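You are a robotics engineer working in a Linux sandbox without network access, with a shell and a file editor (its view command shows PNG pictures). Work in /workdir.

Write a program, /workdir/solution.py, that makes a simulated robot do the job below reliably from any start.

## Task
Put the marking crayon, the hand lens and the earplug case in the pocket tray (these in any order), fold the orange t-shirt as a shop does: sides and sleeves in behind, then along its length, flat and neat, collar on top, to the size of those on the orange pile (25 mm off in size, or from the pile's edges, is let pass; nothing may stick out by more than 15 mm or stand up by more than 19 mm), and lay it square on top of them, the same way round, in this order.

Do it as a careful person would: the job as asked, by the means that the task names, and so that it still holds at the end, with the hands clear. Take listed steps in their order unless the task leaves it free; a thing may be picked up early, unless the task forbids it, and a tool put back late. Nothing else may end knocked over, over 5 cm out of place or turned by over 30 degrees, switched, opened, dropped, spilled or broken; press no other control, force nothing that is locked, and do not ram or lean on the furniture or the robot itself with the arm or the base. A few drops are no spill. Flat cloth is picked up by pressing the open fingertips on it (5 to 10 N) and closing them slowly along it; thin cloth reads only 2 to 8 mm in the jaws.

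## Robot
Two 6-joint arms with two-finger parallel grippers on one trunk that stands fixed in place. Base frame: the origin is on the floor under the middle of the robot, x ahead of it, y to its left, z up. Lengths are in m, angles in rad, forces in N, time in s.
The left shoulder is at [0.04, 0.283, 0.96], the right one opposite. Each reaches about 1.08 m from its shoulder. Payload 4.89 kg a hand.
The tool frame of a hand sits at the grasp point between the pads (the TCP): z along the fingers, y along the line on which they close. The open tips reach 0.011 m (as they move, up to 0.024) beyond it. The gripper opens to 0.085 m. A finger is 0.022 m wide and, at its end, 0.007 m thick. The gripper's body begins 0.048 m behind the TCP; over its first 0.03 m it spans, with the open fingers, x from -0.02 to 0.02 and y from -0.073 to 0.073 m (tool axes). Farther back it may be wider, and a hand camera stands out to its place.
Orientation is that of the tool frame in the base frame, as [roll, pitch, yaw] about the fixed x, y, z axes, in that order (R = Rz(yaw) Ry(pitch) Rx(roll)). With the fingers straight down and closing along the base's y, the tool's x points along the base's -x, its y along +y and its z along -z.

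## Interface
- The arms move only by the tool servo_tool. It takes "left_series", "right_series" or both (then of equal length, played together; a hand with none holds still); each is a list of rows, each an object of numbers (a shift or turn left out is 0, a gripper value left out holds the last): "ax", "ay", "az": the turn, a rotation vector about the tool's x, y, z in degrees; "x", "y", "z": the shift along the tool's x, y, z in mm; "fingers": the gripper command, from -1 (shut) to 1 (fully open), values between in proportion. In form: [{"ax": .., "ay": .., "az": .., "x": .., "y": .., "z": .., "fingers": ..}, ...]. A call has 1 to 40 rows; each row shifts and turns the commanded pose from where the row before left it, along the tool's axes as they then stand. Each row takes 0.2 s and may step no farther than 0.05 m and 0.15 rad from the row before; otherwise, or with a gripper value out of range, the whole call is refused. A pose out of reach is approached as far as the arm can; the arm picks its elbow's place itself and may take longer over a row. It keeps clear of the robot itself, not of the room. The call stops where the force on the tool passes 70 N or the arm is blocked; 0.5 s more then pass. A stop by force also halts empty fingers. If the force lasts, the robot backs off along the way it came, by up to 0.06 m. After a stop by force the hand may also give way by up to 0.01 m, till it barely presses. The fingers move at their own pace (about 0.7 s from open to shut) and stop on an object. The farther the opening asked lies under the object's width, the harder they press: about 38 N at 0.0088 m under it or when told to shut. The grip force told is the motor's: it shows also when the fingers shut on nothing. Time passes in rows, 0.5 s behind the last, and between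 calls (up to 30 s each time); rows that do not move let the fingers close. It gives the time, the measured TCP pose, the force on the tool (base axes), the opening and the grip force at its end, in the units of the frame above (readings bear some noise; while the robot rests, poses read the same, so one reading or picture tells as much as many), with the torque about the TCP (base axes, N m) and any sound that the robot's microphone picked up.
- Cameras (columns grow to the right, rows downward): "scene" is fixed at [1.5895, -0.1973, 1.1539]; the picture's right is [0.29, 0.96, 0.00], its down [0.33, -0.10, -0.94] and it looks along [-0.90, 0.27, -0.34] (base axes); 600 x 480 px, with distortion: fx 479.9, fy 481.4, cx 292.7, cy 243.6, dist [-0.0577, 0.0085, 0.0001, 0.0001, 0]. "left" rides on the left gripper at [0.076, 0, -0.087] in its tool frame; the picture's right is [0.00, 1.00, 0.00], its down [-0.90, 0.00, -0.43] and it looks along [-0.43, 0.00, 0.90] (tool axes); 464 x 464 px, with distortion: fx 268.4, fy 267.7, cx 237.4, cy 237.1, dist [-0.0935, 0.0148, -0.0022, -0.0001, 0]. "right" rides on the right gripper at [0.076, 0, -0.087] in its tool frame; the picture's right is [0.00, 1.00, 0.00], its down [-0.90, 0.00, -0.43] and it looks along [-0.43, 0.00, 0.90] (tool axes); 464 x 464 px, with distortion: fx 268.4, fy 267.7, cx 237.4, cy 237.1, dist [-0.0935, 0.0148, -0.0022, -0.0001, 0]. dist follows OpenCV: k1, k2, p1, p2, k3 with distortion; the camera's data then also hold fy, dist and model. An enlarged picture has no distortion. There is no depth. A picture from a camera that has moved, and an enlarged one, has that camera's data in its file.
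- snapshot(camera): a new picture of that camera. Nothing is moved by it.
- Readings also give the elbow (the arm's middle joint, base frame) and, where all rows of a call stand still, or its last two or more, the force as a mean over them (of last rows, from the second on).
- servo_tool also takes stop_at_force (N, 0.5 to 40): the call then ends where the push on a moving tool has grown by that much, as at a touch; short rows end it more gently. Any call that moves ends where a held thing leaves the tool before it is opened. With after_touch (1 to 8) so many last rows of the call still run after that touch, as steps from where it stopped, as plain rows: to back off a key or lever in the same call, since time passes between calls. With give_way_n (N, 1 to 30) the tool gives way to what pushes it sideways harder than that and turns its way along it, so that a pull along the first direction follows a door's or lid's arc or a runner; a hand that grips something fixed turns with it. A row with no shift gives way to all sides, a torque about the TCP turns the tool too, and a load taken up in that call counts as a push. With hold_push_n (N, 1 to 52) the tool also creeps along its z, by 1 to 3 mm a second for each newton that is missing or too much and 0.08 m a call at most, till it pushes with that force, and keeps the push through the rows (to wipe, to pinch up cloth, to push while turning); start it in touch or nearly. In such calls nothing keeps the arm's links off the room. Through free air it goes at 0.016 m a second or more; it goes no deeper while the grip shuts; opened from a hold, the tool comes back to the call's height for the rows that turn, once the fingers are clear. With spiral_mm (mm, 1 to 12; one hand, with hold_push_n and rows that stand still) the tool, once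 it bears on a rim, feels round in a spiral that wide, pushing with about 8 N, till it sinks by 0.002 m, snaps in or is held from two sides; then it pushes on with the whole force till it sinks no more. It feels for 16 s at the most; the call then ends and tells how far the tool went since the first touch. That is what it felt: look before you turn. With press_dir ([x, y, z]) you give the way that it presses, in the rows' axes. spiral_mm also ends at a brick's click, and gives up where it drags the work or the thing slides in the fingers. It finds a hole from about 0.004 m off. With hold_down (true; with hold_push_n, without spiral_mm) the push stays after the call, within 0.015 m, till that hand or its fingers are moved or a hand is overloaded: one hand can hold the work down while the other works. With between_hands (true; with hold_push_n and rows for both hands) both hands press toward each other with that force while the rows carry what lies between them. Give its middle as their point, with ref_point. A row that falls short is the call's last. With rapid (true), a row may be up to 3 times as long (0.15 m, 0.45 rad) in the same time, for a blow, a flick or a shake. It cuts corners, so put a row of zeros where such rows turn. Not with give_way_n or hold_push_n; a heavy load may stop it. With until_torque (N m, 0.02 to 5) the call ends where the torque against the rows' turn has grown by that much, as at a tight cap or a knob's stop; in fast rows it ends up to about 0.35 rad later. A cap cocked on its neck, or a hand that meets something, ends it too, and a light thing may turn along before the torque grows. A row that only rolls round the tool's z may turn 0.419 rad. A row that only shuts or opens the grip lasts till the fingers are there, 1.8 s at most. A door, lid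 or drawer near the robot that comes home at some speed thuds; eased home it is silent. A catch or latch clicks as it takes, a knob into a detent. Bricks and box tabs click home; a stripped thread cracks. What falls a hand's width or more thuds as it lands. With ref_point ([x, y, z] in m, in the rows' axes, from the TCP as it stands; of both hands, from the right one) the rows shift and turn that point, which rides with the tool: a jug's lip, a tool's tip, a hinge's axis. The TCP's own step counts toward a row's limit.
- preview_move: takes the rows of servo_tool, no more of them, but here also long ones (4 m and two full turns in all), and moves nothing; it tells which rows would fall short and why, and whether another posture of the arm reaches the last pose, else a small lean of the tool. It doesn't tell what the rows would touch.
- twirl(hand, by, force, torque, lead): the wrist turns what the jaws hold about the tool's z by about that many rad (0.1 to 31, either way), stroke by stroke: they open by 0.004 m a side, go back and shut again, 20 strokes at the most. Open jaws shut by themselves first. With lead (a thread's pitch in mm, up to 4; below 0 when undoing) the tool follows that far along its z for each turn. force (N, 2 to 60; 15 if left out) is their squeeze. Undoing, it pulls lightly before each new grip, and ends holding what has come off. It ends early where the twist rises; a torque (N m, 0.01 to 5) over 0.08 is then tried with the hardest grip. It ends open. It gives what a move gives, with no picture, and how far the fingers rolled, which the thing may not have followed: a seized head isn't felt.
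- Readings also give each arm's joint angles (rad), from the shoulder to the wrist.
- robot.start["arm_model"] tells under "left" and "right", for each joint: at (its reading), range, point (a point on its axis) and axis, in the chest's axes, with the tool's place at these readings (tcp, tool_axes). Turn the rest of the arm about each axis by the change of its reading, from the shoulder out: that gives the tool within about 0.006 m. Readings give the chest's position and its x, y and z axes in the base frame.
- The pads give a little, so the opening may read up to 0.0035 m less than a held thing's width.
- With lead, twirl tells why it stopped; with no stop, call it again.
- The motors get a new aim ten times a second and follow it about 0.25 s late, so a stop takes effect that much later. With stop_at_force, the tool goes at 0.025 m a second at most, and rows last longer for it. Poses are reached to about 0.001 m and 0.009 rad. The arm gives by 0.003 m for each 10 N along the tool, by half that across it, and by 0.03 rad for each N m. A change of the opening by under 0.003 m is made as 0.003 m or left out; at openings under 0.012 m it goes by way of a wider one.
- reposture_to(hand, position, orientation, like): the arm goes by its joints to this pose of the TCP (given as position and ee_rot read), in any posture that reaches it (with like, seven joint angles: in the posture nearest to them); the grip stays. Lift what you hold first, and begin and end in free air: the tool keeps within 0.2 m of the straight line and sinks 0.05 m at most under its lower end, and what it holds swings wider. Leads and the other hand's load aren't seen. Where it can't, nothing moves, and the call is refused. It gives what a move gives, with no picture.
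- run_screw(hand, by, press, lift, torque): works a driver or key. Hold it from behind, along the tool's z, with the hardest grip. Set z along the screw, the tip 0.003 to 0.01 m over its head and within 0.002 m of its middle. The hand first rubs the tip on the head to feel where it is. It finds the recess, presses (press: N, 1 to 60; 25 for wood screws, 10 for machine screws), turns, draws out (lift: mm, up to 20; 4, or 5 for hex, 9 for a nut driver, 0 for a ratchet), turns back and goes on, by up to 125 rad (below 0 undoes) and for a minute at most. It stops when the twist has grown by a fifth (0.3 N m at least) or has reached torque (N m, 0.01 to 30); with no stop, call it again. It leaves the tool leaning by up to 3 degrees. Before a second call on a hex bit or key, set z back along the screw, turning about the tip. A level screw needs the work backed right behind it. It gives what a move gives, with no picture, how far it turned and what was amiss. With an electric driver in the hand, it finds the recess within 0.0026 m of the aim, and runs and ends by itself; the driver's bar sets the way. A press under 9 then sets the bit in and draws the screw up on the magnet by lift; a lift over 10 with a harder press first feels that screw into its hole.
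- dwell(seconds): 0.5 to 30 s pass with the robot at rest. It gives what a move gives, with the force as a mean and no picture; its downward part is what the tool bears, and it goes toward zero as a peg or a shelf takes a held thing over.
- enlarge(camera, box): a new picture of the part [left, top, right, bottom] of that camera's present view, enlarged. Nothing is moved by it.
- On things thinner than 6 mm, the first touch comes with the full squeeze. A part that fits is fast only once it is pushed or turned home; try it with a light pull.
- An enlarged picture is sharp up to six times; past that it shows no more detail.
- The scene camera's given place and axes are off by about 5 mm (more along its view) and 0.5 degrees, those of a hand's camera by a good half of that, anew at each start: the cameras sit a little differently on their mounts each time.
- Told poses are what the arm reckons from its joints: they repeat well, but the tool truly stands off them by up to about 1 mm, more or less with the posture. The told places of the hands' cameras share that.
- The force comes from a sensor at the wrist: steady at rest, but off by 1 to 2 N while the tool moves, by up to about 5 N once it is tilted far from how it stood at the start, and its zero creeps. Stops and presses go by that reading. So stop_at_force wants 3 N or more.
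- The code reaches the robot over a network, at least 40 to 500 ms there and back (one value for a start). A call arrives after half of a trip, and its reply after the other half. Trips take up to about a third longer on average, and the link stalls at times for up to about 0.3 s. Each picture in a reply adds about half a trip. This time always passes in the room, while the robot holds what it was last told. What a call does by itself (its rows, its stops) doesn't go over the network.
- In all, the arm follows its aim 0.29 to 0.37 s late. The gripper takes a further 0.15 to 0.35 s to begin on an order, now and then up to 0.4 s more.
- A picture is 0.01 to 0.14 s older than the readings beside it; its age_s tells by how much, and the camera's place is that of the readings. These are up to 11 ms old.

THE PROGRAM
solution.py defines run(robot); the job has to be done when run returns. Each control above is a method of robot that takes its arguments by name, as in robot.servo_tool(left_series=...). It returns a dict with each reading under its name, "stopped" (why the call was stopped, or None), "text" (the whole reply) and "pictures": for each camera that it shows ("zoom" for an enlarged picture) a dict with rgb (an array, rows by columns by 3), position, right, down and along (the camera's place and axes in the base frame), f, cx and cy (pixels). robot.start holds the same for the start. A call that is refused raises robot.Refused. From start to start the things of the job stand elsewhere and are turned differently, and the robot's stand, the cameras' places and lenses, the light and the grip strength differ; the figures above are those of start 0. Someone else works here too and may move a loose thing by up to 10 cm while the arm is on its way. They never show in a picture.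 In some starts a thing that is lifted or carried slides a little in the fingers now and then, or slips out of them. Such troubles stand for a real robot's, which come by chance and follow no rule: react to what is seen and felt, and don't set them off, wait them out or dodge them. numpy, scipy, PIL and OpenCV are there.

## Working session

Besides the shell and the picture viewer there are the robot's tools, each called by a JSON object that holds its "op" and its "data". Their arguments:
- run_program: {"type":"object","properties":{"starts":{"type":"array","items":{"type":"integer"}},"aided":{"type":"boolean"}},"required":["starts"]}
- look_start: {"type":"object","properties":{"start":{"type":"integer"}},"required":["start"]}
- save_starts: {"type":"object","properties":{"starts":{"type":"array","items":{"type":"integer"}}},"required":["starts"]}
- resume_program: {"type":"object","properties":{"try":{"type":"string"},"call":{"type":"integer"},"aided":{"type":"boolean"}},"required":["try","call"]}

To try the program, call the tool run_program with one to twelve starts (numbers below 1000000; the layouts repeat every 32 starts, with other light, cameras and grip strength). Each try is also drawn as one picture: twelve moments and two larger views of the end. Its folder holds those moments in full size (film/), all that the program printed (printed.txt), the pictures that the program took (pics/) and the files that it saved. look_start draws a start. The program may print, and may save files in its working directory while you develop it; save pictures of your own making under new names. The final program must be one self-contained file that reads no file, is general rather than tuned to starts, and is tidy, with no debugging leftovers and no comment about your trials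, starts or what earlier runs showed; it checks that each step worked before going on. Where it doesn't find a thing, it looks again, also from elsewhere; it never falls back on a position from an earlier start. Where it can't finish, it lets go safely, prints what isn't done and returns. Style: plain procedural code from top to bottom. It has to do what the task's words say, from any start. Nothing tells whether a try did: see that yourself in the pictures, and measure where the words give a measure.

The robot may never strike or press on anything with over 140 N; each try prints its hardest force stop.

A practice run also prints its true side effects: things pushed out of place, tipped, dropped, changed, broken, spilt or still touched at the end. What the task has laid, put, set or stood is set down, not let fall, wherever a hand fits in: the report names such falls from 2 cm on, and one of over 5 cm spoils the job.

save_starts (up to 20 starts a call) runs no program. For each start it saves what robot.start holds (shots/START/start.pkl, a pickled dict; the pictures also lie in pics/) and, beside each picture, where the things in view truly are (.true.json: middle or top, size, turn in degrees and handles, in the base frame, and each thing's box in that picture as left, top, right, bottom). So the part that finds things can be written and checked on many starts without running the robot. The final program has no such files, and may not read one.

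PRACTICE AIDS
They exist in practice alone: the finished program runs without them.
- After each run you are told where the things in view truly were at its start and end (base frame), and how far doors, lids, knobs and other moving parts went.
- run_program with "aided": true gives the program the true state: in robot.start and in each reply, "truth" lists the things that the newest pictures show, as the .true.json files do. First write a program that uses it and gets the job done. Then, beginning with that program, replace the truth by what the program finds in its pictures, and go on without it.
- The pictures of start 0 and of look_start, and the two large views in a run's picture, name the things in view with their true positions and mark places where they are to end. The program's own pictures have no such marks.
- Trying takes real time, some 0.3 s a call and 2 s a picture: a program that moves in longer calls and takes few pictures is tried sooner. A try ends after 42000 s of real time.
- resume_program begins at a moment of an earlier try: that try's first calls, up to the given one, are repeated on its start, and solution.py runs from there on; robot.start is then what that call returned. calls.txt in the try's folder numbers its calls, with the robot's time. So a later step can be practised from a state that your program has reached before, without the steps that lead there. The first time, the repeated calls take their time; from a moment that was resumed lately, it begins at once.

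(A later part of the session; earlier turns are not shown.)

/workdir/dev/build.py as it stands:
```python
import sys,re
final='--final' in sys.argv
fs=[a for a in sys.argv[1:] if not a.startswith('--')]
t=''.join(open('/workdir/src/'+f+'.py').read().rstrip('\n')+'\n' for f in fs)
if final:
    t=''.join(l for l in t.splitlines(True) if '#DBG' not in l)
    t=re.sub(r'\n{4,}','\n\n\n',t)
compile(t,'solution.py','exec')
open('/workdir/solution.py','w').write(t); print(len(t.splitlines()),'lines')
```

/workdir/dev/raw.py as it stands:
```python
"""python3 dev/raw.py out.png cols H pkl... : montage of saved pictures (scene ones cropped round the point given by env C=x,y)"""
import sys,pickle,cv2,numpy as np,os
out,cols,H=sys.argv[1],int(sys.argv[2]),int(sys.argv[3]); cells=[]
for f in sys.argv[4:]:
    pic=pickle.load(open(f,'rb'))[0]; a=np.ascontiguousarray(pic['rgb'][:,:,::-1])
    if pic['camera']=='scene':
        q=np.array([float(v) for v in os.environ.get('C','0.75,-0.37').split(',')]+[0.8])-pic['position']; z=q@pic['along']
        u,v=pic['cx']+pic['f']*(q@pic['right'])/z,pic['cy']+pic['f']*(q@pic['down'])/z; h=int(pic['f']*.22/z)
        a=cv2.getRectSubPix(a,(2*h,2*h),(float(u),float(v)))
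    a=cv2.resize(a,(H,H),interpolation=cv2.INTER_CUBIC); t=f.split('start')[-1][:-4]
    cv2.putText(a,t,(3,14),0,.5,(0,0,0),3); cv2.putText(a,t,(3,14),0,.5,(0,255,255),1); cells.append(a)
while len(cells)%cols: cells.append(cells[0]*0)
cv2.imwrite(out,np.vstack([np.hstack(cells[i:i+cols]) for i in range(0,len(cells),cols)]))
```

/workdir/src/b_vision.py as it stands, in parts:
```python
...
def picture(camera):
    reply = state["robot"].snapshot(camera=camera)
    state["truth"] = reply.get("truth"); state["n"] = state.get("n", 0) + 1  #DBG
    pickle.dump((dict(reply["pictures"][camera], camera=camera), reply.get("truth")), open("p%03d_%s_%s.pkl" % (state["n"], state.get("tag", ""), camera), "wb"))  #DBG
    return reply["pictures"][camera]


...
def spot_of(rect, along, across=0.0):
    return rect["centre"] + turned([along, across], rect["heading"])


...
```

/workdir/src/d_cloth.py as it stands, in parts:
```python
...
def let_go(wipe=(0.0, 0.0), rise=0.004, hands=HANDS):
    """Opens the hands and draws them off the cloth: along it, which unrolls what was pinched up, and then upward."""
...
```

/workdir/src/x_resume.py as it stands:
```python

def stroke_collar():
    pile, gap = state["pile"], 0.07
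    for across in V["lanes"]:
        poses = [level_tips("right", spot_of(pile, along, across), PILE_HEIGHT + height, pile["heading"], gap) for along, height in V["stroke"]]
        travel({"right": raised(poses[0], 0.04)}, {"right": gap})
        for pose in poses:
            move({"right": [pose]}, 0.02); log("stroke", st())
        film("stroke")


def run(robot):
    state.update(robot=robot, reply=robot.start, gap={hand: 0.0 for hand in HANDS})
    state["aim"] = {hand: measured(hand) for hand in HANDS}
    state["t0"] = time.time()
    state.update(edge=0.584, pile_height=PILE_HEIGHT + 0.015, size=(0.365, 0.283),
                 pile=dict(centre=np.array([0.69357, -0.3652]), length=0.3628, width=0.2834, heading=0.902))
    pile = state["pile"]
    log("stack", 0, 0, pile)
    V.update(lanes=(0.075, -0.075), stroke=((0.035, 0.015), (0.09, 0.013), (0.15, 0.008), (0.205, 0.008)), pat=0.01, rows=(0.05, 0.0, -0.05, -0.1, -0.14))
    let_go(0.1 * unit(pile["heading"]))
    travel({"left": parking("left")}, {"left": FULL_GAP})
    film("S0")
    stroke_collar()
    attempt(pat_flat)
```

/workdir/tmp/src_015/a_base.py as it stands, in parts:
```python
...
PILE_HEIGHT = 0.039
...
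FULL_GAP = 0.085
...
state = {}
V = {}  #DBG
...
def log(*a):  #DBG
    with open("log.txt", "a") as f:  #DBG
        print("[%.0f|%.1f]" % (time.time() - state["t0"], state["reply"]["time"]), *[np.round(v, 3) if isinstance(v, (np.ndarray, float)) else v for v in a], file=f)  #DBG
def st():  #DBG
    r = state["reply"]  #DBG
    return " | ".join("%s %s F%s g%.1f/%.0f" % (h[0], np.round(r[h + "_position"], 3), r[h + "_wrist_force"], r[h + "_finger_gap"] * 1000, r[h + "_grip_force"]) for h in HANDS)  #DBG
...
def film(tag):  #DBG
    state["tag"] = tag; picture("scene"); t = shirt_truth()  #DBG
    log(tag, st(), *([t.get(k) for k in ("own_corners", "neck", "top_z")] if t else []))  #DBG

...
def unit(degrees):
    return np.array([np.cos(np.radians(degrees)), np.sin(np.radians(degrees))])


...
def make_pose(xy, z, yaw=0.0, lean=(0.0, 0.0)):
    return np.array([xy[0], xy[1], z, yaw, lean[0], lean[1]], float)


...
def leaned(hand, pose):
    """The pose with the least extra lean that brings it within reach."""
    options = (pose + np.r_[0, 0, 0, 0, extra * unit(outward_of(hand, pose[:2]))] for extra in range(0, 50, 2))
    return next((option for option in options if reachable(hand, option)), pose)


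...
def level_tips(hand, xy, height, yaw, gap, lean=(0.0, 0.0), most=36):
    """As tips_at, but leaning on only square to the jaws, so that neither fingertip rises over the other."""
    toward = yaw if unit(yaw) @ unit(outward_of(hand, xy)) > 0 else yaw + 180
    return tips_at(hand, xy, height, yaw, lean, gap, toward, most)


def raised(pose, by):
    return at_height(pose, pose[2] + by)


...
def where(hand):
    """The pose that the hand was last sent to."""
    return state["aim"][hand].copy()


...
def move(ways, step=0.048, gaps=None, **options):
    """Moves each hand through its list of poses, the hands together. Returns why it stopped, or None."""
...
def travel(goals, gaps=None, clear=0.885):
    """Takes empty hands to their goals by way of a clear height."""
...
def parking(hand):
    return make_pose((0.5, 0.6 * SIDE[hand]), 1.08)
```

View /workdir/tmp/s.png

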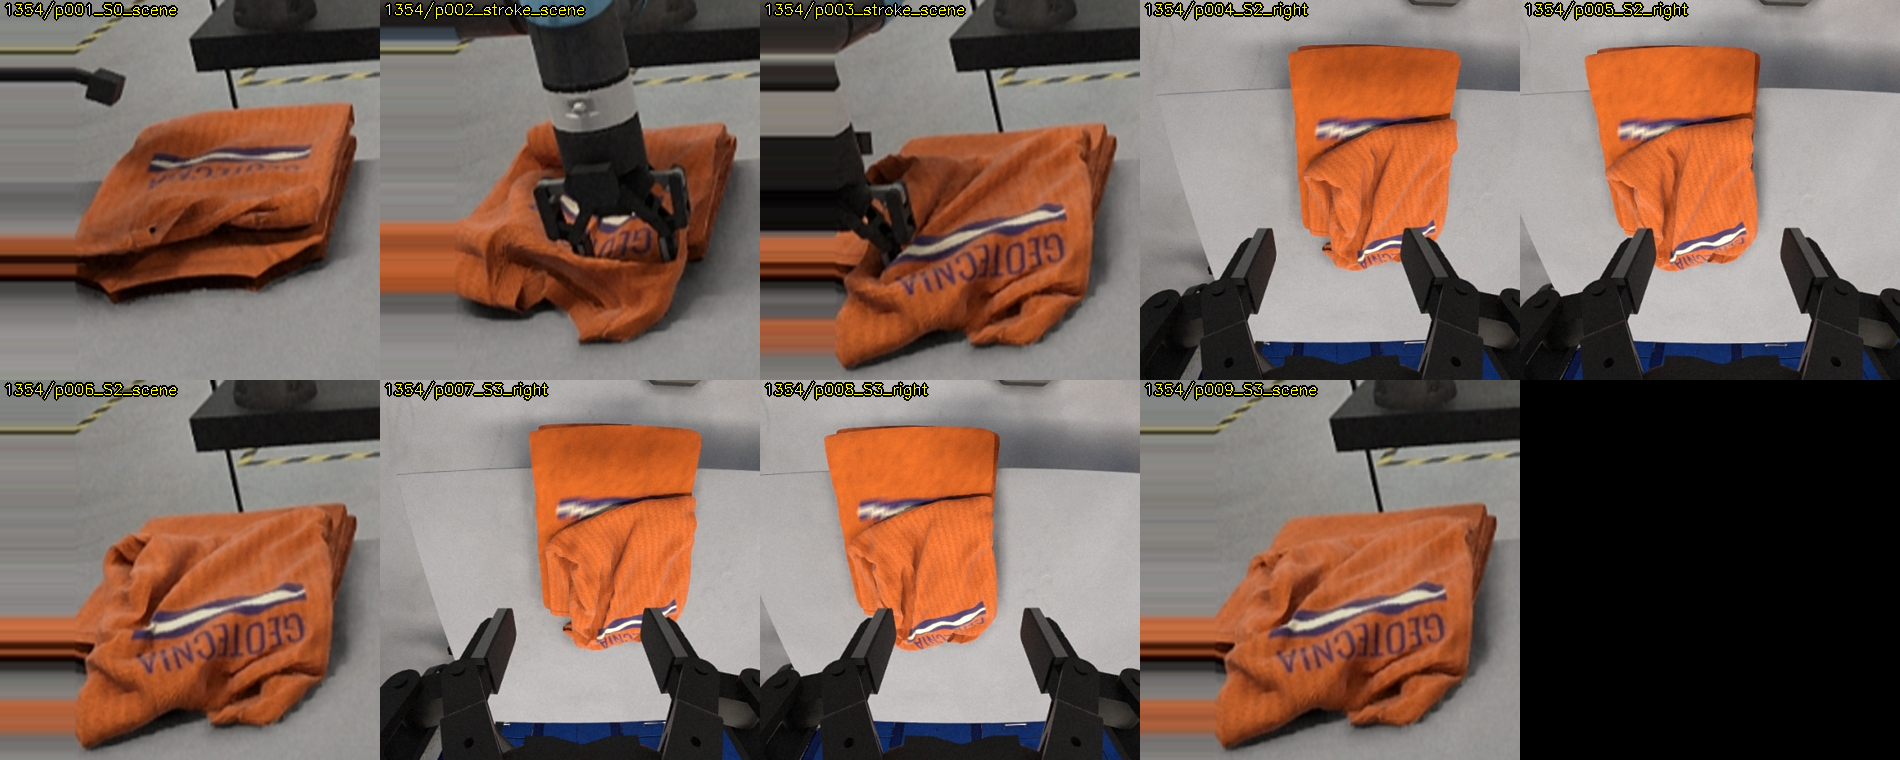

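```bash
cd /workdir; python3 - <<'E'
s=open('src/x_resume.py').read()
a=s.index('def stroke_collar'); b=s.index('def run')
s=s[:a]+'''def stroke_collar():
    pile, gap = state["pile"], 0.07
    for across in V["lanes"]:
        poses = [level_tips("right", spot_of(pile, along, across), PILE_HEIGHT + height, pile["heading"], gap) for along, height in V["stroke"]]
        travel({"right": raised(poses[0], 0.04)}, {"right": gap})
        move({"right": poses}, 0.02); log("stroke", st())
        move({"right": [raised(where("right"), 0.05)]})


def peek(tag):
    state["tag"] = tag; c = state["pile"]["centre"]
    travel({"right": leaned("right", make_pose((c[0] + 0.08, c[1]), 1.05))}); picture("right"); film(tag)


'''+s[b:]
a=s.index('    V.update(')
s=s[:a]+'''    let_go(0.05 * unit(pile["heading"]))
    travel({"left": parking("left")}, {"left": FULL_GAP})
    peek("S0")
    V.update(lanes=(0.075, -0.075), stroke=((0.03, 0.028), (0.11, 0.028), (0.2, 0.02)))
    stroke_collar()
    peek("S1")
    V.update(lanes=(0.075, -0.075), stroke=((0.05, 0.023), (0.11, 0.022), (0.2, 0.014)))
    stroke_collar()
    peek("S2")
'''
open('src/x_resume.py','w').write(s)
E
python3 dev/build.py a_base b_vision c_items d_cloth e_run x_resume
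```

```text
1475 lines
```

{"op": "resume_program", "data": {"try": "015_start1354", "call": 170, "aided": true}}

```text
start 1354: the program ran to its end; ended at 351 s after 28 calls; force stops 0; side effects: wj pile was pushed out of place; picture: runs/017_start1354/film.png
truly, at the start (base frame, m): marking crayon middle [0.678, -0.254, 0.748], turned -176.0 degrees; pocket tray top [0.889, 0.427, 0.744], turned -73.0 degrees; hand lens middle [0.989, -0.251, 0.749], turned -124.0 degrees; earplug case middle [0.745, -0.267, 0.75], turned 23.0 degrees; orange t-shirt middle [0.811, 0.061, 0.758], its own corners (two of the hem, then the upper outer ends) [[0.868, 0.318, 0.742], [0.882, 0.253, 0.742], [0.917, 0.174, 0.773], [0.738, 0.065, 0.768]], the middle of its top edge [0.842, -0.09, 0.755], 28% lying open
truly, at the end (base frame, m): marking crayon middle [0.805, 0.471, 0.752], turned -162.0 degrees; pocket tray top [0.869, 0.494, 0.744], turned -73.0 degrees; hand lens middle [0.922, 0.501, 0.753], turned -169.0 degrees; earplug case middle [0.866, 0.493, 0.754], turned 107.0 degrees; orange t-shirt middle [0.749, -0.36, 0.796], its own corners (two of the hem, then the upper outer ends) [[0.821, -0.331, 0.787], [0.79, -0.393, 0.791], [0.8, -0.306, 0.794], [0.767, -0.415, 0.787]], the middle of its top edge [0.895, -0.333, 0.762], 22% lying open; folded orange t-shirt middle [0.703, -0.367, 0.769], turned -89.0 degrees; folded orange t-shirt middle [0.709, -0.364, 0.749], turned -92.0 degrees
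```

```bash
cd /workdir; d=$(ls -d runs/*_start1354 | tail -1); sed -E 's/ l \[.* \| / /' $d/log.txt | cut -c1-250; python3 dev/raw.py tmp/s.png 6 330 $d/p*.pkl
```

```text
[0|307.7] stack 0 0 {'centre': array([ 0.69357, -0.3652 ]), 'length': 0.3628, 'width': 0.2834, 'heading': 0.902}
[99|317.0] S0 r [ 0.773 -0.365  1.049] F[-0.1, -0.3, -0.4] g30.0/0 [[0.815, -0.33, 0.798], [0.787, -0.394, 0.791], [0.774, -0.304, 0.793], [0.765, -0.415, 0.787]] [0.752, -0.343, 0.801] 0.841
[142|323.4] stroke r [ 0.893 -0.287  0.814] F[-0.5, -0.3, -0.6] g69.9/0
[182|330.4] stroke r [ 0.895 -0.436  0.814] F[-0.3, 0.4, -0.7] g69.9/0
[188|333.9] S1 r [ 0.775 -0.366  1.049] F[0.3, 0.1, -0.6] g69.9/0 [[0.817, -0.329, 0.791], [0.787, -0.394, 0.792], [0.774, -0.304, 0.793], [0.765, -0.415, 0.788]] [0.865, -0.335, 0.785] 0.819
[234|341.0] stroke r [ 0.892 -0.287  0.808] F[-0.6, 0.1, -0.2] g69.9/0
[331|348.1] stroke r [ 0.894 -0.436  0.807] F[-1.5, 0.0, -0.4] g69.9/0
[380|350.7] S2 r [ 0.773 -0.365  1.049] F[-0.2, 0.3, -0.8] g69.9/0 [[0.821, -0.331, 0.787], [0.79, -0.393, 0.791], [0.8, -0.306, 0.794], [0.767, -0.415, 0.787]] [0.895, -0.333, 0.762] 0.846
```

View /workdir/tmp/s.png

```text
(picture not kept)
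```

```bash
cd /workdir; python3 - <<'E'
s=open('src/x_resume.py').read()
a=s.index('    V.update(')
s=s[:a]+'''    for n, h in enumerate((0.035, 0.031, 0.028, 0.025)):
        V.update(lanes=(0.075, -0.075), stroke=((0.055, h), (0.2, h)))
        stroke_collar()
        peek("S%d" % (n + 1))
'''
open('src/x_resume.py','w').write(s)
E
python3 dev/build.py a_base b_vision c_items d_cloth e_run x_resume
```

```text
1473 lines
```

{"op": "resume_program", "data": {"try": "015_start1354", "call": 170, "aided": true}}

```text
start 1354: the program ran to its end; ended at 380 s after 50 calls; force stops 0; side effects: wj pile was pushed out of place; picture: runs/018_start1354/film.png
truly, at the start (base frame, m): marking crayon middle [0.678, -0.254, 0.748], turned -176.0 degrees; pocket tray top [0.889, 0.427, 0.744], turned -73.0 degrees; hand lens middle [0.989, -0.251, 0.749], turned -124.0 degrees; earplug case middle [0.745, -0.267, 0.75], turned 23.0 degrees; orange t-shirt middle [0.811, 0.061, 0.758], its own corners (two of the hem, then the upper outer ends) [[0.868, 0.318, 0.742], [0.882, 0.253, 0.742], [0.917, 0.174, 0.773], [0.738, 0.065, 0.768]], the middle of its top edge [0.842, -0.09, 0.755], 28% lying open
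truly, at the end (base frame, m): marking crayon middle [0.805, 0.471, 0.752], turned -162.0 degrees; pocket tray top [0.869, 0.494, 0.744], turned -73.0 degrees; hand lens middle [0.922, 0.501, 0.753], turned -169.0 degrees; earplug case middle [0.866, 0.493, 0.754], turned 107.0 degrees; orange t-shirt middle [0.692, -0.36, 0.792], its own corners (two of the hem, then the upper outer ends) [[0.817, -0.329, 0.792], [0.787, -0.394, 0.792], [0.774, -0.304, 0.793], [0.765, -0.415, 0.788]], the middle of its top edge [0.86, -0.342, 0.79], 27% lying open; folded orange t-shirt middle [0.703, -0.367, 0.769], turned -89.0 degrees; folded orange t-shirt middle [0.709, -0.364, 0.749], turned -92.0 degrees
```

```bash
cd /workdir; d=$(ls -d runs/*_start1354 | tail -1); sed -E 's/ l \[.* \| / /' $d/log.txt | grep -v stroke | cut -c1-250; python3 dev/raw.py tmp/s.png 5 330 $d/p*right.pkl $d/p*scene.pkl
```

```text
[0|307.7] stack 0 0 {'centre': array([ 0.69357, -0.3652 ]), 'length': 0.3628, 'width': 0.2834, 'heading': 0.902}
[101|317.0] S0 r [ 0.773 -0.365  1.049] F[-0.1, -0.3, -0.4] g30.0/0 [[0.815, -0.33, 0.798], [0.787, -0.394, 0.791], [0.774, -0.304, 0.793], [0.765, -0.415, 0.787]] [0.752, -0.343, 0.801] 0.841
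[162|331.7] S1 r [ 0.774 -0.366  1.05 ] F[0.0, 0.3, -0.8] g69.9/0 [[0.817, -0.329, 0.792], [0.787, -0.394, 0.792], [0.774, -0.304, 0.793], [0.765, -0.415, 0.788]] [0.86, -0.342, 0.79] 0.819
[208|346.6] S2 r [ 0.774 -0.366  1.05 ] F[-0.1, -0.2, -0.8] g69.9/0 [[0.817, -0.329, 0.792], [0.787, -0.394, 0.792], [0.774, -0.304, 0.793], [0.765, -0.415, 0.788]] [0.86, -0.342, 0.79] 0.819
[270|361.4] S3 r [ 0.774 -0.366  1.05 ] F[0.0, 0.1, -0.4] g69.9/0 [[0.817, -0.329, 0.792], [0.787, -0.394, 0.792], [0.774, -0.304, 0.793], [0.765, -0.415, 0.788]] [0.86, -0.342, 0.79] 0.819
[360|379.4] S4 r [ 0.773 -0.365  1.05 ] F[0.1, 0.1, -0.7] g69.9/0 [[0.817, -0.329, 0.792], [0.787, -0.394, 0.792], [0.774, -0.304, 0.793], [0.765, -0.415, 0.788]] [0.86, -0.342, 0.79] 0.819
```

View /workdir/tmp/s.png

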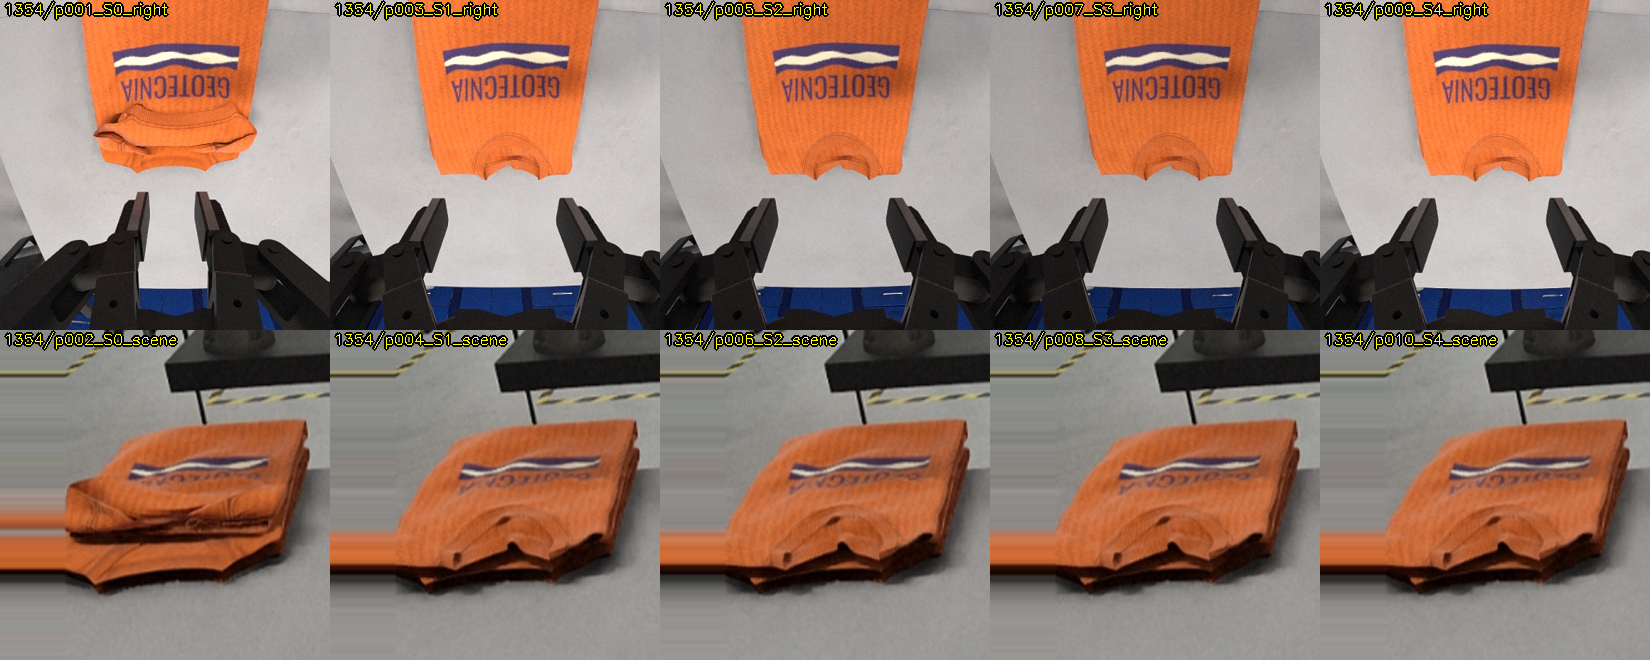

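```bash
cd /workdir; ls; ls src dev runs | head -100; wc -l src/*.py
```

```text
dev
pics
runs
shots
solution.py
src
start0
tmp
dev:
big.py
build.py
caps.py
decide.py
fake.py
heapfit.py
lensdata.py
lib0.py
m.py
raw.py
sheet.py
stack.py
tv.py
tv2.py
view.py

runs:
002_start1
004_start0
005_start0
006_start0
006_start128
006_start160
006_start32
006_start64
006_start96
007_start1
007_start14
007_start17
007_start20
007_start22
007_start25
007_start28
007_start29
007_start3
007_start4
007_start5
007_start6
008_start1
009_start3
010_start0
010_start128
010_start160
010_start192
010_start224
010_start256
010_start288
010_start32
010_start320
010_start352
010_start64
010_start96
011_start0
011_start128
011_start32
011_start64
012_start0
012_start101
012_start135
012_start169
012_start202
012_start235
012_start268
012_start301
012_start33
012_start334
012_start367
012_start66
013_start384
013_start419
013_start454
013_start481
013_start520
013_start549
013_start593
013_start622
013_start668
013_start694
013_start723
013_start765
014_start1006
014_start1052
014_start1085
014_start1098
014_start1141
014_start768
014_start803
014_start838
014_start865
014_start904
014_start945
014_start965
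015_start1154
015_start1187
015_start1220
015_start1253
015_start1287
015_start1321
015_start1354
   260 src/a_base.py
   206 src/a_base_old.py
   275 src/b_vision.py
   189 src/b_vision_old.py
   239 src/c_items.py
   575 src/d_cloth.py
   323 src/d_cloth_old.py
    94 src/e_run.py
   202 src/x1.py
    44 src/x2.py
    31 src/x_resume.py
  2438 total
```

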